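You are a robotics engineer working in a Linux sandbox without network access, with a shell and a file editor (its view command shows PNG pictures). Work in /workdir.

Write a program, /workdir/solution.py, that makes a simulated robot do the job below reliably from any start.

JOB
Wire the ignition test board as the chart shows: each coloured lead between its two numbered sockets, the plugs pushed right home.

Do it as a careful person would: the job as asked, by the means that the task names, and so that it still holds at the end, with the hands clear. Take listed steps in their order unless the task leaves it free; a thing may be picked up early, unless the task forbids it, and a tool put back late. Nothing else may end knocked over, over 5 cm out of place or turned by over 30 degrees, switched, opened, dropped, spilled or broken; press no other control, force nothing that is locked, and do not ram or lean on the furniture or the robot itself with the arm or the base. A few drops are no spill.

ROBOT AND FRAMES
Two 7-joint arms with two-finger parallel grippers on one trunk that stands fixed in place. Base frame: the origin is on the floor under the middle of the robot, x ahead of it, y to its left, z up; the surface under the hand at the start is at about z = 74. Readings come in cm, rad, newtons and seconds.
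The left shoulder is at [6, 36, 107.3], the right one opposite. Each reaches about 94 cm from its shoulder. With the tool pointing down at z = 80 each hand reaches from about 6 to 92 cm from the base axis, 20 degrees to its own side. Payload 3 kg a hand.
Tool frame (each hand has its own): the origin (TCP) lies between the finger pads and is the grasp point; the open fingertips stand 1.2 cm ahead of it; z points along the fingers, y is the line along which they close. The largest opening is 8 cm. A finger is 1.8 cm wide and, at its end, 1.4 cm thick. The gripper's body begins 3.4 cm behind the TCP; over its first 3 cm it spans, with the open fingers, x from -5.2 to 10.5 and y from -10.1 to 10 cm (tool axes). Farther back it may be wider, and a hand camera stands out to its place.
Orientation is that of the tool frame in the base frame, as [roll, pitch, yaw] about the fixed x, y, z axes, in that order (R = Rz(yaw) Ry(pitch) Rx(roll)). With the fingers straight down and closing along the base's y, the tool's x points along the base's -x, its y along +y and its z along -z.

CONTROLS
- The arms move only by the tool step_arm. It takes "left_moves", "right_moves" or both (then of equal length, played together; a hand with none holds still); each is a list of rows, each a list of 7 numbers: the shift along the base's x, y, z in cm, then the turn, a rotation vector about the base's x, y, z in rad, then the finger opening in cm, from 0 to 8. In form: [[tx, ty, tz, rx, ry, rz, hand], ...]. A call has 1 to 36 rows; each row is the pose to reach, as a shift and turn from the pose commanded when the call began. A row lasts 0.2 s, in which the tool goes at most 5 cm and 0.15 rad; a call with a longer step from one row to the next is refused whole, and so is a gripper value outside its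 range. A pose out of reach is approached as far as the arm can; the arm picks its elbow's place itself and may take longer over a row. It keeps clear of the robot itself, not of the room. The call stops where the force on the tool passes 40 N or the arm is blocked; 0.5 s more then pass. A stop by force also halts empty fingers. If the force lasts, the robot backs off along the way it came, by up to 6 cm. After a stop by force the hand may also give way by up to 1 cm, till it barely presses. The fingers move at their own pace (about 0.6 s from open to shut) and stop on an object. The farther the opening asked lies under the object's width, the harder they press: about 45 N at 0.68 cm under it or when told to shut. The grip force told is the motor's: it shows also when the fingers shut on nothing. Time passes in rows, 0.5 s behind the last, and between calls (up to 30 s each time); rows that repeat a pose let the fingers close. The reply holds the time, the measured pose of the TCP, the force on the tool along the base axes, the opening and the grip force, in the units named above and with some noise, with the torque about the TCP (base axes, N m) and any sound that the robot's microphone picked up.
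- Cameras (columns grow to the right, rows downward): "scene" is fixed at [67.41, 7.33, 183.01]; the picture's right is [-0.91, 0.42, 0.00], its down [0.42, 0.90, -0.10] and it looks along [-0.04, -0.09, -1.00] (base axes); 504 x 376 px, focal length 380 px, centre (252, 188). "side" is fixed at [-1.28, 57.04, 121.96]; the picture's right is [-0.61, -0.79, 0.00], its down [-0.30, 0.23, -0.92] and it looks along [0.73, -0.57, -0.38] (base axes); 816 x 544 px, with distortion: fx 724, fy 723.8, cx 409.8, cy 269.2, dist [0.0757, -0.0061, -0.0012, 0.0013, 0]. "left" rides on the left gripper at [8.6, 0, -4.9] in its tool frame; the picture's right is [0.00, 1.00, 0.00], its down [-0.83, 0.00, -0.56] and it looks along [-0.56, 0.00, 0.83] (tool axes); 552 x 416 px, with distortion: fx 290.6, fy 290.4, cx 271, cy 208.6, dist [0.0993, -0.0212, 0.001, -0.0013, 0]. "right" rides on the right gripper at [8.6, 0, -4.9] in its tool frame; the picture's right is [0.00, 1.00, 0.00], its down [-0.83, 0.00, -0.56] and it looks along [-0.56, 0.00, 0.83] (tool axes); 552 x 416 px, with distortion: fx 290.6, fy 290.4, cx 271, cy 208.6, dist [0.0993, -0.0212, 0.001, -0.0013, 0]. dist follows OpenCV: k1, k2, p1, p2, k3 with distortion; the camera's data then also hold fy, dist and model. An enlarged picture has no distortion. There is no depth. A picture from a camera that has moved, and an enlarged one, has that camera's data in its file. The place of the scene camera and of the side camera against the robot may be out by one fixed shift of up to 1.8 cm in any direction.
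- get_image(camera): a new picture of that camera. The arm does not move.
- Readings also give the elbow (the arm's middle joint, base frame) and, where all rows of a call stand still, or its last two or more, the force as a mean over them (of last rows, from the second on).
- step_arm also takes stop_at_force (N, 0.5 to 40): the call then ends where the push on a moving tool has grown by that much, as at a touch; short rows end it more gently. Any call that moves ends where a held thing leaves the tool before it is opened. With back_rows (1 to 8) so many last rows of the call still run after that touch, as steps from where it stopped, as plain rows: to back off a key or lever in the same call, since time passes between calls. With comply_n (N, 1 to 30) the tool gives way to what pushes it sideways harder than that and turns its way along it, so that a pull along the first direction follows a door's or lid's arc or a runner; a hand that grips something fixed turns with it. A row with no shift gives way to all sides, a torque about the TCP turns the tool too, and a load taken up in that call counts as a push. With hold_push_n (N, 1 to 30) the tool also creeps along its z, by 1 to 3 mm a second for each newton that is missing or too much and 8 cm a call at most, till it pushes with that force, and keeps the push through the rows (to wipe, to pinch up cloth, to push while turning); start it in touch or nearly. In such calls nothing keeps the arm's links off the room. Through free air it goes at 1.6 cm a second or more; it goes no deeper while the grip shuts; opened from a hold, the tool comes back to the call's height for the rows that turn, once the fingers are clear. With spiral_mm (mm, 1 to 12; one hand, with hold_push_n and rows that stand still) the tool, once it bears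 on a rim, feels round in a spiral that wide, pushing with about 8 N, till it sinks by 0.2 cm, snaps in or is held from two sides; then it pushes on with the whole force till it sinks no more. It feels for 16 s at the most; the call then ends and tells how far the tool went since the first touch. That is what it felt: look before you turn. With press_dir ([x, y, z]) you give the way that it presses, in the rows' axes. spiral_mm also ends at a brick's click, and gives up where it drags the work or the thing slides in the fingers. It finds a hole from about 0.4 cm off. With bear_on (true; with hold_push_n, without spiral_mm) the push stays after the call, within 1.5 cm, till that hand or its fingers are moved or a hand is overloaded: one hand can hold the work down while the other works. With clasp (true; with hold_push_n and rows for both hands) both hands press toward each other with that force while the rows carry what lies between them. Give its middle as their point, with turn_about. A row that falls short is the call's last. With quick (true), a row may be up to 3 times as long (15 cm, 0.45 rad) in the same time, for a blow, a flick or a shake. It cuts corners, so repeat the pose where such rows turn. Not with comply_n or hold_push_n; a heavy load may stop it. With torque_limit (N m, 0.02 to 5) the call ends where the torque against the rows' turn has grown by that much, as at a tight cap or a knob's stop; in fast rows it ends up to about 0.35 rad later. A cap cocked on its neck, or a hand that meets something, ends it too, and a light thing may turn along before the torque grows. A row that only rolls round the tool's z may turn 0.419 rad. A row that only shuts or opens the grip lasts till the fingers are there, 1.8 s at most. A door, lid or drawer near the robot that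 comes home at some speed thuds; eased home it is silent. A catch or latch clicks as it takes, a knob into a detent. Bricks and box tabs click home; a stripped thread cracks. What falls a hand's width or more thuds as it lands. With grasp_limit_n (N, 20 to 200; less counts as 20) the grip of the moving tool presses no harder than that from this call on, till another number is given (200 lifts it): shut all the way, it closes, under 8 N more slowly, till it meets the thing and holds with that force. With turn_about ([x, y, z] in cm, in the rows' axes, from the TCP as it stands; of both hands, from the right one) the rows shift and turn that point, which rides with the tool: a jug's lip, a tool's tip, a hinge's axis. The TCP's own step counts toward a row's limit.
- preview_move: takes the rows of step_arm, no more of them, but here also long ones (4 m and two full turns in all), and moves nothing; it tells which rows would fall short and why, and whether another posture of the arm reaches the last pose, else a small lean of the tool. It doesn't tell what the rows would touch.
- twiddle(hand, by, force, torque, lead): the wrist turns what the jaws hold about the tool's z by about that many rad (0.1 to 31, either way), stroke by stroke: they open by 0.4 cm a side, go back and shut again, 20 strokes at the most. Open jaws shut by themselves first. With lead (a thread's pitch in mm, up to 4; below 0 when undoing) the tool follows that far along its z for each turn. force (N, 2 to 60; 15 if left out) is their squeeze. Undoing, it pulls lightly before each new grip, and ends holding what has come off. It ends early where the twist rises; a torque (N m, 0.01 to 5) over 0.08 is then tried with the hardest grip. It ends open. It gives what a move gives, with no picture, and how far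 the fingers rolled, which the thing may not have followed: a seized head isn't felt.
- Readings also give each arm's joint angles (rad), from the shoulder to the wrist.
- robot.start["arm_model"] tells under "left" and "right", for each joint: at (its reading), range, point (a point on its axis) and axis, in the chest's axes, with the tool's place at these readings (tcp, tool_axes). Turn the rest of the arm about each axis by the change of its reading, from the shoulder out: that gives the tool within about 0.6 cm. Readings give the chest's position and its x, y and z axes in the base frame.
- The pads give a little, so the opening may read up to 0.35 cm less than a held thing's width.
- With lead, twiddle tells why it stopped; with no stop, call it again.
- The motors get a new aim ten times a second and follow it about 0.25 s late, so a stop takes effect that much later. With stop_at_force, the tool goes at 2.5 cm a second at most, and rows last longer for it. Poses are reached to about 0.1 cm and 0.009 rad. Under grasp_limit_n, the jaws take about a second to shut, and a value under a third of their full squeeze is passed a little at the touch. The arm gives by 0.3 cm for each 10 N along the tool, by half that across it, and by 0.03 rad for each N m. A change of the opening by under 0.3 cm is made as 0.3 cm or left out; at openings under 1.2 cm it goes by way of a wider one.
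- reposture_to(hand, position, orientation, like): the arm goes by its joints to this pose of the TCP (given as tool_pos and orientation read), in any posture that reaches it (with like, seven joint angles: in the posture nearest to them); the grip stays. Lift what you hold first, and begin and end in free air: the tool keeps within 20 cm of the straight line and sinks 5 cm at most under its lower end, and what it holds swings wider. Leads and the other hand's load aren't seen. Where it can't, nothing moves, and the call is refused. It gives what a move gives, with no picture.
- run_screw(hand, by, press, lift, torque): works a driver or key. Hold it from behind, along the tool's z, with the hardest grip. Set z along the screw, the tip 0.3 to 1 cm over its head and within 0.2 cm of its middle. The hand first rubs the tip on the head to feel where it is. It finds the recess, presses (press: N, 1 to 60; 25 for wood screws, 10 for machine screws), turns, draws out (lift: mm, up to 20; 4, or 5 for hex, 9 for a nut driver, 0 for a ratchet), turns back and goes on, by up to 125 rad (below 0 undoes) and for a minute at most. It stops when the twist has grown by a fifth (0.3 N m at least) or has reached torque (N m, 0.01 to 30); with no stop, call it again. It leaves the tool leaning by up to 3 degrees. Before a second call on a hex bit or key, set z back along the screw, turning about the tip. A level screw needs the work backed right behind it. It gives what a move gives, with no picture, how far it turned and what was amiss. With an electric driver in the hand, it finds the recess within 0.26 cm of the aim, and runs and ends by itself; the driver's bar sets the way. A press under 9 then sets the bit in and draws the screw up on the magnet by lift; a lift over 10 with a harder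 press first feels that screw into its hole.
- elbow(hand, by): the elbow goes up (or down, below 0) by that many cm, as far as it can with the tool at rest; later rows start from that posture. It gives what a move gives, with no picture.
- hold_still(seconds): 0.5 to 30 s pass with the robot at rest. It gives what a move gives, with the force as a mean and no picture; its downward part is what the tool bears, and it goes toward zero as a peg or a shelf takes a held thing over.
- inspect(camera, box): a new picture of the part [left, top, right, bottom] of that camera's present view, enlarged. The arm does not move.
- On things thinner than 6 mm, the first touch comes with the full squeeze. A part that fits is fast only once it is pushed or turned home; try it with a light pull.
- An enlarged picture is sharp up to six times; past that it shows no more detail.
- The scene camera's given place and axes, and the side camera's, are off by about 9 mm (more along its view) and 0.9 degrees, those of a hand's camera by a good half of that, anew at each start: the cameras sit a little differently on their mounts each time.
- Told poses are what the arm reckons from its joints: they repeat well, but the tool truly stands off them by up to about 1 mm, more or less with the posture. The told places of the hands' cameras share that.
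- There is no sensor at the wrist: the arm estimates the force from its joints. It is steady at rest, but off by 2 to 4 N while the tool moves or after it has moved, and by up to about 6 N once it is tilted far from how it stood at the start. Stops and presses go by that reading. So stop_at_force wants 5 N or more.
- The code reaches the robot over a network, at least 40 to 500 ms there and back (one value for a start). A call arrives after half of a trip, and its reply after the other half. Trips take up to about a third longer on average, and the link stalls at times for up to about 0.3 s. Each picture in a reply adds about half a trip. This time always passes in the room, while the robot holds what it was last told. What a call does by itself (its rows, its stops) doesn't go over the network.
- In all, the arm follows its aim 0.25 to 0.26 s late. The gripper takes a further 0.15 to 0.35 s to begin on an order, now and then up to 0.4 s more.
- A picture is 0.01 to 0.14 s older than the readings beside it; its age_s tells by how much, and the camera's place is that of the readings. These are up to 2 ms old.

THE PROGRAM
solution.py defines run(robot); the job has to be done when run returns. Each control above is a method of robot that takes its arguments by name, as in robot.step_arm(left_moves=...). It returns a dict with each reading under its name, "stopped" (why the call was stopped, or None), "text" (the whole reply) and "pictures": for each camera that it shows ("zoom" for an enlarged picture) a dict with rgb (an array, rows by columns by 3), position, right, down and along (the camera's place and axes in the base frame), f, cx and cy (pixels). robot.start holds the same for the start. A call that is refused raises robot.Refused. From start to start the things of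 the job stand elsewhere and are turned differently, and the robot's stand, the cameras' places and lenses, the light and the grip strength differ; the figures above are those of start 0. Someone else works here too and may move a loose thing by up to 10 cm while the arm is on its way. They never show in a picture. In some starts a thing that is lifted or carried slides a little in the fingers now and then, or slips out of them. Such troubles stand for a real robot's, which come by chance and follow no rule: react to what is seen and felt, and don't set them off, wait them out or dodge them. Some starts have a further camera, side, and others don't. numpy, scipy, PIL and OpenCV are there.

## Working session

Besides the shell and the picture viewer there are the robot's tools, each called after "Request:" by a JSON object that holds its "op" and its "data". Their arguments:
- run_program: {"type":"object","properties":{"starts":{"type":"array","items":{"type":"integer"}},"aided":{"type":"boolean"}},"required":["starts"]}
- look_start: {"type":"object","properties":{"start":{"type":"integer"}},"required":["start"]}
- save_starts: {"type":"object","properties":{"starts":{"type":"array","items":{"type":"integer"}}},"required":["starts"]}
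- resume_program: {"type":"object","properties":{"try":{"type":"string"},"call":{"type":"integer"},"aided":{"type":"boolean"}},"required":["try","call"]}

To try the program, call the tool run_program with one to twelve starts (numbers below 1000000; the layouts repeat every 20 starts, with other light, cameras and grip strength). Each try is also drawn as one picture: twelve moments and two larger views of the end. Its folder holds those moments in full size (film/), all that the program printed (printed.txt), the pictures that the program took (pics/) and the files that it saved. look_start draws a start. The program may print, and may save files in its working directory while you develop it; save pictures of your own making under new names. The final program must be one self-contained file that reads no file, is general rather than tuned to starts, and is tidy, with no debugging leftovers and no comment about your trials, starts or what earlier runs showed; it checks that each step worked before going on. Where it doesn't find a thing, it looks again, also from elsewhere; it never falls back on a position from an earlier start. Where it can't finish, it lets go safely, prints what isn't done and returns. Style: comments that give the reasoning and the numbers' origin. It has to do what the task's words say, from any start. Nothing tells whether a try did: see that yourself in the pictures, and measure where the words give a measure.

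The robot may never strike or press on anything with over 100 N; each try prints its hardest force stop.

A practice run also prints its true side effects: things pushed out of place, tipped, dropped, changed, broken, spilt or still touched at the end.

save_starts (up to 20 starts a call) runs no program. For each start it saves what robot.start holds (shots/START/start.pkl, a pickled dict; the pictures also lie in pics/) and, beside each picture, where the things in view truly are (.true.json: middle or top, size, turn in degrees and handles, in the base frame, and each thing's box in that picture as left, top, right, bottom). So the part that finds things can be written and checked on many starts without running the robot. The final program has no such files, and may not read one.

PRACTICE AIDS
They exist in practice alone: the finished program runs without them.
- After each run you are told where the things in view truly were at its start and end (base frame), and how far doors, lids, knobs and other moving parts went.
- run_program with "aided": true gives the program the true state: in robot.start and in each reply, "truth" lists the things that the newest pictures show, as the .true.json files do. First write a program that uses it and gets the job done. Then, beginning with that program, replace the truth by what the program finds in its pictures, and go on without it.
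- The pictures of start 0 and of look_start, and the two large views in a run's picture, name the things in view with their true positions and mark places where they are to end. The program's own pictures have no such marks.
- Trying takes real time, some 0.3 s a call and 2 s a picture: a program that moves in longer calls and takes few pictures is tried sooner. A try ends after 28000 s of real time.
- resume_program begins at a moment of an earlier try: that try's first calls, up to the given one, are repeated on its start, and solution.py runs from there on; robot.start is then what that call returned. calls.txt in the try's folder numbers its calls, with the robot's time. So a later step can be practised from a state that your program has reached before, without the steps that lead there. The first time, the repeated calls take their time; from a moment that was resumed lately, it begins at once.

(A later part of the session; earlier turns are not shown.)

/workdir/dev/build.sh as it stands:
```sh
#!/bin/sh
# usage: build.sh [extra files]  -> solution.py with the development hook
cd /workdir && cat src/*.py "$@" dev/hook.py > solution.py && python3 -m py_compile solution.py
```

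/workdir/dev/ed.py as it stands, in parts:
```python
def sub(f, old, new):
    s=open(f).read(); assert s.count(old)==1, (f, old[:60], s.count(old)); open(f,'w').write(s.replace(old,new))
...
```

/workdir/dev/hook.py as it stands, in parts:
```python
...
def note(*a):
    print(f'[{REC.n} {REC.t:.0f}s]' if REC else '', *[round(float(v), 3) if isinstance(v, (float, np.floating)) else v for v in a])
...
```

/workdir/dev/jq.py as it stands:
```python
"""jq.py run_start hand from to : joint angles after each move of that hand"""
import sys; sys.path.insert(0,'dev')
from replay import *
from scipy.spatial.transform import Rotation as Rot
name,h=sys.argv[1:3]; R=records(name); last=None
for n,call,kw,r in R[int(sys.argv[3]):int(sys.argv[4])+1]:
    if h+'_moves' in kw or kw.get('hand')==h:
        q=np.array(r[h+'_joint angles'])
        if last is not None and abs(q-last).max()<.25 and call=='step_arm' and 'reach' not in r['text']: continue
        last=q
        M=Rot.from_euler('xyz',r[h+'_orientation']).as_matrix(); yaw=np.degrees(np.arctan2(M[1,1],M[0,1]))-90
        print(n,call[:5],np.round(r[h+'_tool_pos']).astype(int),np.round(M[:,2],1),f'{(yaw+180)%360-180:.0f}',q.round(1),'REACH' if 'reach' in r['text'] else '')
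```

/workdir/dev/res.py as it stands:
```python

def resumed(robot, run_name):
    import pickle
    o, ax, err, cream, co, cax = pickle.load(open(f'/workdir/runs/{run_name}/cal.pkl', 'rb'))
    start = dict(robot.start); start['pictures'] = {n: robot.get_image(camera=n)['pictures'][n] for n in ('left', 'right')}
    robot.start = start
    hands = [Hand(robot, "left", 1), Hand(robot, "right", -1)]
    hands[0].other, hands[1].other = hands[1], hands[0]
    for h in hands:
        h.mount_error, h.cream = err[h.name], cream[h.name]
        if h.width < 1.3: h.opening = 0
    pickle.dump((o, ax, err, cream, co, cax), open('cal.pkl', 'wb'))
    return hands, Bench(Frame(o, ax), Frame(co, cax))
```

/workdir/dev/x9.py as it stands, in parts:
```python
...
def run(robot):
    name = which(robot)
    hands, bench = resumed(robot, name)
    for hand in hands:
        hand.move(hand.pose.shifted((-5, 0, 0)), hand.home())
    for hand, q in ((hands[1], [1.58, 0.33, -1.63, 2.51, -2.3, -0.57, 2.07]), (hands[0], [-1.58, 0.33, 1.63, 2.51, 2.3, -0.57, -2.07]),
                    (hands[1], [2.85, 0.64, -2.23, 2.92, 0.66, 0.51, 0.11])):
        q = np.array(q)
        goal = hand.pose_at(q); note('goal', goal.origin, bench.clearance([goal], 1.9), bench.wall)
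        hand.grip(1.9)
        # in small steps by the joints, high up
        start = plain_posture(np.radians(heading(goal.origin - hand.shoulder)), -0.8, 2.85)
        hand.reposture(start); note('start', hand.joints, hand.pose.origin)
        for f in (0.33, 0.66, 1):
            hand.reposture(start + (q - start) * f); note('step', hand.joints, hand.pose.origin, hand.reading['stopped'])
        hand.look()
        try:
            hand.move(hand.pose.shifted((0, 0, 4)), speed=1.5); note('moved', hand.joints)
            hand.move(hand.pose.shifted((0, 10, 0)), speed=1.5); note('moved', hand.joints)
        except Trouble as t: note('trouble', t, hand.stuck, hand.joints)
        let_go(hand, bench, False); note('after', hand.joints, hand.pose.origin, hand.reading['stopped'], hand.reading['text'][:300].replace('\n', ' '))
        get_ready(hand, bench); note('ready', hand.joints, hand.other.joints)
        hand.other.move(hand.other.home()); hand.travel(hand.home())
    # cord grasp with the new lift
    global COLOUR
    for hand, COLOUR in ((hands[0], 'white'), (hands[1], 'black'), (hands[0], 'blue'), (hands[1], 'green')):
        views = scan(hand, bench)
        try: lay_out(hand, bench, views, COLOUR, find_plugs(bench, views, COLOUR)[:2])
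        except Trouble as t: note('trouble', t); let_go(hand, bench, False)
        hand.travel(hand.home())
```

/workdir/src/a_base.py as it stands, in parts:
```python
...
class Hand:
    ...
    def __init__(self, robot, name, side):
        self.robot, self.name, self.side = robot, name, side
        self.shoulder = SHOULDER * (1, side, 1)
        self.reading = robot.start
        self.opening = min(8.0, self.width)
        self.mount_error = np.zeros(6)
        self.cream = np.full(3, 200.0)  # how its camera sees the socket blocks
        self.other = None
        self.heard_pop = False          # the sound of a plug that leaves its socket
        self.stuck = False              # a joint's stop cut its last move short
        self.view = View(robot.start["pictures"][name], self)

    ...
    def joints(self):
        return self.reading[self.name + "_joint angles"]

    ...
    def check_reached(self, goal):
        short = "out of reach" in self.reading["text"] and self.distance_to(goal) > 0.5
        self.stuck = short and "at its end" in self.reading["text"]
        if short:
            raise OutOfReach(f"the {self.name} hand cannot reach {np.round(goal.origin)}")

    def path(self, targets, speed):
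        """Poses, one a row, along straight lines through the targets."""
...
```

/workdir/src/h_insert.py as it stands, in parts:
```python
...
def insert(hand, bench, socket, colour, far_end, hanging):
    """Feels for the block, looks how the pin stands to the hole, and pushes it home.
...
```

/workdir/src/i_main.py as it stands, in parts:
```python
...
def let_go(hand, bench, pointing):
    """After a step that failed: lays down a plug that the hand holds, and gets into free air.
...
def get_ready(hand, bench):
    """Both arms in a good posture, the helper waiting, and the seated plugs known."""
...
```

```bash
cd /workdir && for s in 1059 1001 1000; do cut -c1-230 runs/025_start$s/my.txt | grep -v "^   " | head -36; echo; done; python3 dev/jq.py 025_start1001 left 0 30
```

```text
[4 5s] goal [ 41.765 -28.44   92.093] 11.466 69.246
[6 7s] start [0.202, -0.801, 0.009, 2.852, 0.005, 1.089, 0.206] [ 35.1  -29.82 104.14]
[7 9s] step [0.621, -0.417, -0.497, 2.738, -0.721, 0.532, 0.798] [ 48.55 -29.72 100.36] None
[8 11s] step [1.002, -0.051, -0.962, 2.632, -1.478, -0.005, 1.403] [ 51.   -24.71  93.47] None
[9 13s] step [1.58, 0.328, -1.63, 2.51, -2.302, -0.569, 2.072] [ 41.79 -28.46  92.09] None
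[11 13s] trouble the right hand cannot reach [ 42. -28.  96.] True [1.632, 0.321, -1.686, 2.517, -2.307, -0.567, 2.072]
[11 13s] UNFOLD right [1.632, 0.321, -1.686, 2.517, -2.307, -0.567, 2.072] [ 0.205 -0.6    0.     2.85   0.     0.892  0.205] -3.931
[12 18s] after [0.199, -0.606, 0.009, 2.854, 0.003, 0.888, 0.201] [ 38.1  -29.3   99.65] None t: 18.3 left_tool_pos: [41.99, 40.02, 102.03] left_orientation: [-3.142, 0.0, -3.142] left_contact_force: [0.7, 1.2, 0.5] left_wrist_tor
[13 19s] elbow left 5.657 5.657 [0.216, -0.543, -0.33, 2.717, -0.206, 0.951, 0.052]
[14 23s] unwind left [1.353, -0.187, -1.471, 2.585, 1.37, 1.482, -0.976]
[16 29s] unwound [-0.293, -0.003, -0.082, 2.623, -0.002, 0.52, -0.377] [46.28 51.88 89.07]
[17 32s] ready [0.201, -0.6, 0.005, 2.85, 0.005, 0.892, 0.199] [-0.07, -0.017, -0.065, 2.581, 1.454, 1.646, -0.995]
[19 36s] goal [41.771 43.552 92.092] 17.086 69.246
[21 40s] start [0.201, -0.806, 0.007, 2.852, 0.007, 1.091, 0.201] [ 35.08  29.86 104.24]
[22 41s] step [-0.393, -0.431, 0.546, 2.737, 0.766, 0.55, -0.552] [ 48.56  30.36 100.32] None
[23 43s] step [-0.918, -0.049, 1.021, 2.628, 1.496, -0.012, -1.276] [52.15 40.88 93.44] None
[24 45s] step [-1.583, 0.328, 1.632, 2.512, 2.3, -0.571, -2.066] [41.67 43.57 92.08] None
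[26 46s] moved [-2.094, 0.117, 2.011, 2.402, 2.827, -0.572, -2.635]
[27 48s] moved [-1.815, 0.162, 1.452, 2.297, 2.852, -0.578, -2.953]
[27 48s] after [-1.815, 0.162, 1.452, 2.297, 2.852, -0.578, -2.953] [41.79 53.56 96.35] None t: 48.3 left_tool_pos: [41.79, 53.56, 96.35] left_orientation: [3.136, 0.264, -2.793] left_contact_force: [1.1, -0.6, -0.1] left_wrist_to
[27 48s] unwind left [-1.815, 0.162, 1.452, 2.297, 2.852, -0.578, -2.953]
Traceback (most recent call last):
  File "solution.py", line 1853, in run
  File "solution.py", line 1814, in run
  File "solution.py", line 1651, in get_ready
  File "solution.py", line 412, in unwind
  File "solution.py", line 370, in travel
  File "solution.py", line 335, in move
  File "solution.py", line 297, in check_reached
<run_path>.OutOfReach: the left hand cannot reach [43. 52. 97.]
cpu 1.2

[4 6s] goal [ 41.769 -28.424  92.055] 12.172 64.224
[6 9s] start [0.192, -0.803, 0.017, 2.854, 0.014, 1.086, 0.201] [ 35.14 -29.81 104.15]
[7 10s] step [0.621, -0.417, -0.497, 2.74, -0.726, 0.531, 0.801] [ 48.53 -29.68 100.28] None
[8 12s] step [1.025, -0.045, -0.99, 2.623, -1.524, -0.017, 1.445] [ 50.96 -24.65  93.48] None
[9 14s] step [1.574, 0.326, -1.625, 2.51, -2.302, -0.569, 2.072] [ 41.77 -28.46  92.04] None
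[11 16s] trouble the right hand cannot reach [ 42. -28.  96.] True [1.623, 0.325, -1.676, 2.513, -2.309, -0.571, 2.075]
[11 16s] UNFOLD right [1.623, 0.325, -1.676, 2.513, -2.309, -0.571, 2.075] [ 0.208 -0.6    0.     2.85   0.     0.892  0.208] -3.828
[12 21s] after [0.202, -0.599, 0.005, 2.85, 0.005, 0.894, 0.199] [ 38.11 -29.24  99.58] None t: 20.7 left_tool_pos: [42.06, 39.93, 102.03] left_orientation: [-3.142, 0.0, 3.14] left_contact_force: [-0.9, 1.2, -0.8] left_wrist_torq
[13 24s] ready [0.202, -0.597, 0.005, 2.848, 0.005, 0.892, 0.199] [0.457, 0.066, -0.855, 2.498, 1.265, 1.829, -1.018]
[15 29s] goal [41.771 43.574 92.045] 12.169 64.224
[17 32s] start [0.206, -0.803, 0.003, 2.854, 0.0, 1.089, 0.209] [ 35.07  29.86 104.13]
[18 34s] step [-0.387, -0.429, 0.543, 2.738, 0.773, 0.545, -0.553] [ 48.56  30.37 100.25] None
[19 36s] step [-0.902, -0.044, 1.007, 2.623, 1.522, -0.016, -1.304] [52.08 40.9  93.35] None
[20 38s] step [-1.588, 0.332, 1.641, 2.519, 2.283, -0.567, -2.056] [41.7  43.58 92.03] None
[22 39s] moved [-2.065, 0.122, 1.983, 2.405, 2.812, -0.571, -2.625]
[23 42s] moved [-1.812, 0.164, 1.445, 2.3, 2.85, -0.572, -2.955]
[23 42s] after [-1.812, 0.164, 1.445, 2.3, 2.85, -0.572, -2.955] [41.74 53.62 96.19] None t: 41.6 left_tool_pos: [41.74, 53.62, 96.19] left_orientation: [3.138, 0.264, -2.791] left_contact_force: [-2.0, -0.3, -0.2] left_wrist_torq
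[23 42s] unwind left [-1.812, 0.164, 1.445, 2.3, 2.85, -0.572, -2.955]
Traceback (most recent call last):
  File "solution.py", line 1853, in run
  File "solution.py", line 1814, in run
  File "solution.py", line 1651, in get_ready
  File "solution.py", line 412, in unwind
  File "solution.py", line 370, in travel
  File "solution.py", line 335, in move
  File "solution.py", line 297, in check_reached
<run_path>.OutOfReach: the left hand cannot reach [46. 42. 97.]
cpu 1.4

[4 4s] goal [ 41.793 -28.451  92.055] 18.017 89.345
[6 7s] start [0.199, -0.803, 0.01, 2.854, 0.007, 1.087, 0.204] [ 35.12 -29.88 104.13]
[7 9s] step [0.613, -0.417, -0.489, 2.74, -0.728, 0.532, 0.801] [ 48.51 -29.73 100.31] None
[8 11s] step [1.016, -0.042, -0.977, 2.62, -1.545, -0.014, 1.471] [ 50.99 -24.68  93.4 ] None
[9 13s] step [1.583, 0.328, -1.635, 2.515, -2.288, -0.567, 2.054] [ 41.79 -28.43  92.06] None
[11 14s] trouble the right hand cannot reach [ 42. -28.  96.] True [1.611, 0.337, -1.669, 2.512, -2.295, -0.583, 2.061]
[11 14s] UNFOLD right [1.611, 0.337, -1.669, 2.512, -2.295, -0.583, 2.061] [ 0.206 -0.6    0.     2.85   0.     0.892  0.206] -3.84
[12 19s] after [0.202, -0.599, 0.003, 2.85, 0.003, 0.89, 0.204] [ 38.15 -29.27  99.63] None t: 18.7 left_tool_pos: [41.97, 40.01, 102.02] left_orientation: [3.141, -0.002, -3.142] left_contact_force: [0.6, 0.0, 0.2] left_wrist_tor
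[13 22s] ready [0.204, -0.599, 0.003, 2.85, 0.002, 0.89, 0.206] [0.466, 0.056, -0.845, 2.506, 1.281, 1.81, -1.019]
[15 26s] goal [41.773 43.585 92.061] 28.689 89.345
[17 29s] start [0.197, -0.803, 0.01, 2.852, 0.005, 1.089, 0.204] [ 35.11  29.87 104.12]
[18 31s] step [-0.394, -0.428, 0.548, 2.735, 0.768, 0.552, -0.555] [ 48.58  30.35 100.32] None
[19 32s] step [-0.923, -0.049, 1.028, 2.623, 1.527, -0.009, -1.306] [52.14 40.85 93.44] None
[20 34s] step [-1.585, 0.326, 1.634, 2.513, 2.295, -0.565, -2.065] [41.77 43.64 92.04] None
[22 36s] moved [-2.072, 0.12, 1.988, 2.403, 2.817, -0.569, -2.627]
[23 38s] moved [-1.806, 0.169, 1.445, 2.299, 2.843, -0.576, -2.948]
[23 38s] after [-1.806, 0.169, 1.445, 2.299, 2.843, -0.576, -2.948] [41.8  53.55 96.17] None t: 37.6 left_tool_pos: [41.8, 53.55, 96.17] left_orientation: [3.14, 0.262, -2.793] left_contact_force: [-0.3, -2.3, 1.4] left_wrist_torq
[23 38s] unwind left [-1.806, 0.169, 1.445, 2.299, 2.843, -0.576, -2.948]
Traceback (most recent call last):
  File "solution.py", line 1853, in run
  File "solution.py", line 1814, in run
  File "solution.py", line 1651, in get_ready
  File "solution.py", line 412, in unwind
  File "solution.py", line 370, in travel
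  File "solution.py", line 335, in move
  File "solution.py", line 297, in check_reached
<run_path>.OutOfReach: the left hand cannot reach [46. 43. 97.]
cpu 1.6

3 step_ [ 42  40 102] [ 0.  0. -1.] -0 [ 0.1 -0.5 -0.2  2.7 -0.1  0.9 -0. ] 
13 step_ [ 46  30 104] [ 0. -1.  0.] 121 [ 0.5  0.1 -0.9  2.5  1.3  1.8 -1. ] 
14 step_ [ 42  40 102] [ 0. -0. -1.] -0 [ 0.1 -0.5 -0.2  2.7 -0.1  0.9 -0. ] 
17 repos [ 35  30 104] [ 0.  0. -1.] 0 [ 0.2 -0.8  0.   2.9  0.   1.1  0.2] 
18 repos [ 49  30 100] [ 0.3 -0.2 -0.9] -6 [-0.4 -0.4  0.5  2.7  0.8  0.5 -0.6] 
19 repos [52 41 93] [ 0.5 -0.  -0.9] 5 [-0.9 -0.   1.   2.6  1.5 -0.  -1.3] 
20 repos [42 44 92] [ 0.2  0.1 -1. ] 20 [-1.6  0.3  1.6  2.5  2.3 -0.6 -2.1] 
22 step_ [42 44 96] [ 0.2  0.1 -1. ] 20 [-2.1  0.1  2.   2.4  2.8 -0.6 -2.6] 
23 step_ [42 54 96] [ 0.2  0.1 -1. ] 20 [-1.8  0.2  1.4  2.3  2.8 -0.6 -3. ] 
24 step_ [42 54 96] [ 0.2  0.1 -1. ] 20 [-1.8  0.2  1.4  2.3  2.8 -0.6 -3. ] REACH
```

```bash
cd /workdir && python3 - <<'E'
import sys; sys.path.insert(0,'dev')
from ed import *
sub('src/a_base.py','''        self.stuck = short and "at its end" in self.reading["text"]
''','''        # With the sixth joint bent backward, the wrist is about to run into its stops.
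        self.stuck = short and "at its end" in self.reading["text"] or self.joints[5] < -0.2
''')
sub('src/a_base.py','''# a joint's stop cut its last move short''','''# its joints' stops bar the way''')
sub('dev/x9.py','''        get_ready(hand, bench); note('ready', hand.joints, hand.other.joints)
''','''        try: get_ready(hand, bench)
        except Trouble as t: note('trouble', t); let_go(hand, bench, False); get_ready(hand, bench)
        note('ready', hand.joints, hand.other.joints)
''')
sub('dev/x9.py','''(hands[1], [1.58, 0.33, -1.63, 2.51, -2.3, -0.57, 2.07]), ''','')
E
sh dev/build.sh dev/res.py dev/x9.py
```

```text
(no output)
```

Request:
{"op": "run_program", "data": {"starts": [1001,1000,1002,1011]}}

```text
start 1001: the program ran to its end; ended at 195 s after 93 calls; force stops 0; side effects: none; picture: runs/026_start1001/film.png
truly, at the start (base frame, cm): red lead middle [32.9, 32.0, 74.3]; red plug middle [30.6, 20.5, 74.6], turned -179.0 degrees; red plug middle [35.8, 20.6, 74.6], turned 2.0 degrees; blue lead middle [45.4, 36.0, 74.3]; blue plug middle [39.3, 25.9, 74.6], turned 162.0 degrees; blue plug middle [44.2, 24.3, 74.6], turned 161.0 degrees; white lead middle [57.3, 35.4, 74.3]; white plug middle [54.9, 23.8, 74.6], turned -179.0 degrees; white plug middle [60.1, 23.9, 74.6], turned 1.0 degrees; yellow lead middle [29.6, -42.5, 74.3]; yellow plug middle [30.3, -30.7, 74.6], turned 164.0 degrees; yellow plug middle [35.3, -32.1, 74.6], turned -16.0 degrees; green lead middle [40.9, -43.7, 74.3]; green plug middle [41.9, -32.0, 74.6], turned 163.0 degrees; green plug middle [46.8, -33.5, 74.6], turned -17.0 degrees; black lead middle [51.3, -39.7, 74.3]
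truly, at the end (base frame, cm): red lead middle [32.8, 32.0, 74.3]; red plug middle [30.6, 20.5, 74.6], turned 2.0 degrees; red plug middle [35.8, 20.6, 74.6], turned 2.0 degrees; blue lead middle [48.8, 31.1, 74.3]; blue plug middle [37.6, 38.7, 74.7], turned 111.0 degrees; blue plug middle [40.5, 17.9, 74.6], turned -37.0 degrees; white lead middle [39.4, 37.4, 74.4]; white plug middle [48.9, 29.2, 74.6], turned -146.0 degrees; white plug middle [37.2, 24.3, 74.6], turned -174.0 degrees; yellow lead middle [29.6, -42.5, 74.3]; yellow plug middle [30.3, -30.7, 74.6], turned 164.0 degrees; yellow plug middle [35.3, -32.1, 74.6], turned -17.0 degrees; green lead middle [36.9, -43.9, 74.5]; green plug middle [46.8, -46.3, 75.1], turned 169.0 degrees; green plug middle [47.4, -34.2, 74.6], turned 131.0 degrees; black lead middle [42.9, -44.2, 74.4]

start 1000: the program ran to its end; ended at 190 s after 94 calls; force stops 0; side effects: none; picture: runs/026_start1000/film.png
truly, at the start (base frame, cm): red lead middle [58.0, 31.9, 74.3]; red plug middle [52.7, 21.2, 74.6], turned 167.0 degrees; red plug middle [57.8, 20.2, 74.6], turned 167.0 degrees; blue lead middle [64.4, 32.2, 74.3]; blue plug middle [66.7, 20.5, 74.6], turned 24.0 degrees; blue plug middle [71.5, 22.7, 74.6], turned 25.0 degrees; white lead middle [78.9, 35.0, 74.3]; white plug middle [78.5, 23.2, 74.6], turned -170.0 degrees; white plug middle [83.6, 24.2, 74.6], turned 10.0 degrees; yellow lead middle [61.5, -42.6, 74.3]; yellow plug middle [55.6, -32.3, 74.6], turned -163.0 degrees; yellow plug middle [60.6, -30.8, 74.6], turned 17.0 degrees; green lead middle [69.4, -43.7, 74.3]; green plug middle [68.2, -32.0, 74.6], turned 173.0 degrees; green plug middle [73.4, -32.6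, 74.6], turned -7.0 degrees; black lead middle [85.7, -42.6, 74.3]
truly, at the end (base frame, cm): red lead middle [61.5, 26.6, 74.7]; red plug middle [50.7, 22.1, 74.7], turned -98.0 degrees; red plug middle [54.9, 18.5, 74.6], turned -26.0 degrees; blue lead middle [60.8, 32.2, 74.5]; blue plug middle [70.3, 37.3, 74.7], turned 56.0 degrees; blue plug middle [73.0, 24.4, 74.7], turned 48.0 degrees; white lead middle [63.6, 32.4, 74.4]; white plug middle [72.9, 27.2, 74.6], turned 45.0 degrees; white plug middle [71.3, 22.5, 74.6], turned -138.0 degrees; yellow lead middle [57.2, -44.0, 74.3]; yellow plug middle [55.5, -32.5, 74.6], turned 168.0 degrees; yellow plug middle [60.8, -32.5, 74.6], turned -4.0 degrees; green lead middle [68.5, -43.6, 74.3]; green plug middle [67.6, -32.1, 74.6], turned -8.0 degrees; green plug middle [69.8, -32.4, 74.6], turned -172.0 degrees; black lead middle [68.3, -44.2, 76.2]

start 1002: the program ran to its end; ended at 213 s after 93 calls; force stops 0; side effects: none; picture: runs/026_start1002/film.png
truly, at the start (base frame, cm): red lead middle [44.7, 30.4, 74.3]; red plug middle [42.8, 18.7, 74.6], turned -177.0 degrees; red plug middle [48.0, 19.1, 74.6], turned 4.0 degrees; blue lead middle [58.8, 31.4, 74.3]; blue plug middle [54.2, 20.5, 74.6], turned 170.0 degrees; blue plug middle [59.3, 19.6, 74.6], turned 170.0 degrees; white lead middle [70.7, 30.4, 74.2]; white plug middle [64.5, 20.7, 74.6], turned 153.0 degrees; white plug middle [69.2, 18.3, 74.6], turned -27.0 degrees; yellow lead middle [40.1, -47.3, 74.3]; yellow plug middle [41.5, -35.6, 74.6], turned 160.0 degrees; yellow plug middle [46.4, -37.3, 74.6], turned -19.0 degrees; green lead middle [51.9, -43.5, 74.3]; green plug middle [51.2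, -31.7, 74.6], turned 171.0 degrees; green plug middle [56.3, -32.5, 74.6], turned -9.0 degrees; black lead middle [64.1, -47.5, 74.3]
truly, at the end (base frame, cm): red lead middle [44.7, 30.4, 74.3]; red plug middle [42.8, 18.7, 74.6], turned -177.0 degrees; red plug middle [48.0, 19.1, 74.6], turned 2.0 degrees; blue lead middle [57.9, 24.4, 74.4]; blue plug middle [44.4, 32.9, 74.7], turned 110.0 degrees; blue plug middle [58.4, 6.7, 74.6], turned 2.0 degrees; white lead middle [59.4, 33.0, 75.6]; white plug middle [45.6, 35.7, 74.6], turned -121.0 degrees; white plug middle [66.6, 19.2, 74.6], turned 19.0 degrees; yellow lead middle [40.1, -47.3, 74.3]; yellow plug middle [41.5, -35.6, 74.6], turned 160.0 degrees; yellow plug middle [46.6, -37.4, 74.6], turned 158.0 degrees; green lead middle [52.4, -49.2, 74.3]; green plug middle [50.5, -36.3, 74.6], turned 6.0 degrees; green plug middle [57.4, -39.8, 74.6], turned 165.0 degrees; black lead middle [45.7, -47.5, 74.6]

start 1011: the program ran to its end; ended at 186 s after 94 calls; force stops 0; side effects: none; picture: runs/026_start1011/film.png
truly, at the start (base frame, cm): red lead middle [42.9, 34.7, 74.3]; red plug middle [35.9, 25.4, 74.6], turned -23.0 degrees; red plug middle [40.5, 23.0, 74.6], turned -21.0 degrees; blue lead middle [47.2, 35.8, 74.3]; blue plug middle [44.8, 24.3, 74.6], turned -8.0 degrees; blue plug middle [49.5, 24.3, 74.6], turned 178.0 degrees; white lead middle [61.2, 34.4, 74.3]; white plug middle [59.3, 22.7, 74.6], turned -176.0 degrees; white plug middle [64.5, 23.1, 74.6], turned 4.0 degrees; yellow lead middle [35.2, -44.1, 74.3]; yellow plug middle [35.3, -32.3, 74.6], turned 167.0 degrees; yellow plug middle [40.3, -33.5, 74.6], turned -13.0 degrees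; green lead middle [52.0, -40.1, 74.3]; green plug middle [48.8, -28.7, 74.6], turned 3.0 degrees; green plug middle [54.1, -28.5, 74.6], turned 180.0 degrees; black lead middle [57.5, -40.9, 74.3]
truly, at the end (base frame, cm): red lead middle [45.4, 32.1, 74.4]; red plug middle [37.4, 23.7, 74.6], turned 127.0 degrees; red plug middle [41.8, 22.2, 74.7], turned -60.0 degrees; blue lead middle [45.1, 38.9, 74.4]; blue plug middle [44.7, 24.2, 74.6], turned -175.0 degrees; blue plug middle [54.5, 33.8, 74.6], turned 23.0 degrees; white lead middle [41.2, 29.8, 74.7]; white plug middle [49.9, 30.7, 74.6], turned -143.0 degrees; white plug middle [53.6, 28.1, 74.6], turned -81.0 degrees; yellow lead middle [35.1, -44.0, 74.3]; yellow plug middle [35.3, -32.3, 74.6], turned 167.0 degrees; yellow plug middle [40.3, -33.2, 74.6], turned -18.0 degrees; green lead middle [54.9, -40.1, 74.9]; green plug middle [41.4, -45.7, 74.8], turned 59.0 degrees; green plug middle [54.4, -23.8, 74.6], turned 0.0 degrees; black lead middle [42.3, -36.8, 74.9]
```

```bash
cd /workdir && grep -hE "UNFOLD|trouble|ready|cord \[" runs/026_*/my.txt | cut -c1-200
```

```text
[12 16s] UNFOLD left [-1.796, 0.169, 1.431, 2.297, 2.847, -0.578, -2.953] [ 0.158 -0.4    0.     2.85   0.     0.692  0.158] -2.675
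[14 25s] ready [0.154, -0.4, 0.005, 2.85, -0.002, 0.691, 0.161] [0.117, 0.201, -0.726, 2.339, 1.138, 2.011, -1.061]
[27 52s] ready [0.15, 0.002, -0.215, 2.618, 0.003, 0.524, -0.072] [0.408, 0.058, -0.787, 2.499, 1.272, 1.813, -1.014]
[40 73s] cord [75.745 37.35  75.461] (np.float64(-75.0), np.float64(0.0)) 75.16 0.18 [-3.9  0.9  3.3]
[56 111s] cord [ 82.745 -40.65   75.461] (np.float64(-19.999999999999986), np.float64(0.0)) 75.26 0.2 [ 0.4 -0.4  1.5]
[72 142s] cord [64.345 25.55  75.461] (np.float64(-59.999999999999986), np.float64(0.0)) 75.27 0.24 [ 0.5 -0.2  0.6]
[89 176s] cord [ 65.745 -46.05   75.461] (np.float64(-89.99999999999999), np.float64(0.0)) 75.61 0.11 [-0.3 -1.3  2.2]
[12 18s] UNFOLD left [-1.815, 0.164, 1.454, 2.302, 2.843, -0.572, -2.943] [ 0.157 -0.4    0.     2.85   0.     0.692  0.157] -2.008
[14 28s] ready [0.152, -0.398, 0.005, 2.848, 0.005, 0.693, 0.152] [0.323, 0.236, -0.927, 2.346, 1.166, 2.051, -1.079]
[27 56s] ready [0.305, 0.002, -0.358, 2.62, 0.002, 0.518, -0.052] [0.393, 0.063, -0.785, 2.496, 1.271, 1.826, -1.016]
[40 80s] cord [54.224 37.234 75.515] (np.float64(-50.0), np.float64(0.0)) 75.36 0.29 [-1.2  0.8  0.2]
[56 112s] cord [ 47.824 -42.966  75.515] (np.float64(75.00000000000003), np.float64(0.0)) 75.4 0.24 [ 1.  -0.7  0.7]
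[72 148s] cord [41.024 31.634 75.515] (np.float64(75.00000000000003), np.float64(0.0)) 75.36 0.24 [-2.4  1.3 -0.4]
[88 182s] cord [ 40.024 -37.766  75.515] (np.float64(75.00000000000003), np.float64(0.0)) 75.4 0.24 [ 0.8 -1.   0.6]
[12 19s] UNFOLD left [-1.822, 0.18, 1.468, 2.302, 2.82, -0.578, -2.923] [ 0.155 -0.4    0.     2.85   0.     0.692  0.155] -2.696
[14 29s] ready [0.145, -0.401, 0.01, 2.854, 0.009, 0.684, 0.148] [0.103, 0.26, -0.77, 2.279, 1.114, 2.08, -1.086]
[27 60s] ready [0.37, 0.0, -0.497, 2.621, -0.002, 0.522, -0.124] [0.431, 0.024, -0.74, 2.534, 1.321, 1.754, -1.009]
[40 89s] cord [67.163 26.251 75.451] (np.float64(20.0), np.float64(0.0)) 75.3 0.18 [ 0.4  0.8 -0.2]
[56 123s] cord [ 60.163 -50.149  75.451] (np.float64(75.00000000000003), np.float64(0.0)) 75.33 0.22 [ 0.5 -1.1  0. ]
[72 162s] cord [55.363 26.651 75.451] (np.float64(75.00000000000003), np.float64(0.0)) 75.33 0.18 [ 0.8 -0.5  1.5]
[88 198s] cord [ 53.163 -47.149  75.451] (np.float64(75.00000000000003), np.float64(0.0)) 75.34 0.3 [ 1.4 -0.6 -2.1]
[12 16s] UNFOLD left [-1.827, 0.161, 1.461, 2.302, 2.854, -0.571, -2.955] [ 0.158 -0.4    0.     2.85   0.     0.692  0.158] -2.687
[14 26s] ready [0.155, -0.403, 0.002, 2.854, 0.003, 0.688, 0.154] [0.347, 0.22, -0.932, 2.36, 1.176, 2.03, -1.073]
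[27 52s] ready [0.098, -0.002, -0.131, 2.62, -0.002, 0.524, -0.031] [0.374, 0.079, -0.785, 2.478, 1.248, 1.845, -1.023]
[40 74s] cord [58.266 35.728 75.414] (np.float64(-89.99999999999999), np.float64(0.0)) 75.35 0.26 [ 0.4  1.6 -0.5]
[56 106s] cord [ 57.866 -35.472  75.414] (np.float64(59.99999999999997), np.float64(0.0)) 75.32 0.23 [3.  0.2 1. ]
[72 138s] cord [49.266 34.728 75.414] (np.float64(-70.0), np.float64(0.0)) 75.35 0.26 [ 1.   1.  -0.2]
[89 172s] cord [ 48.866 -35.072  75.414] (np.float64(-89.99999999999999), np.float64(0.0)) 75.34 0.23 [ 1.6  2.1 -0.8]
```

```bash
cd /workdir && sh dev/build.sh && rm -rf dev/src_027 && cp -r src dev/src_027
```

```text
(no output)
```

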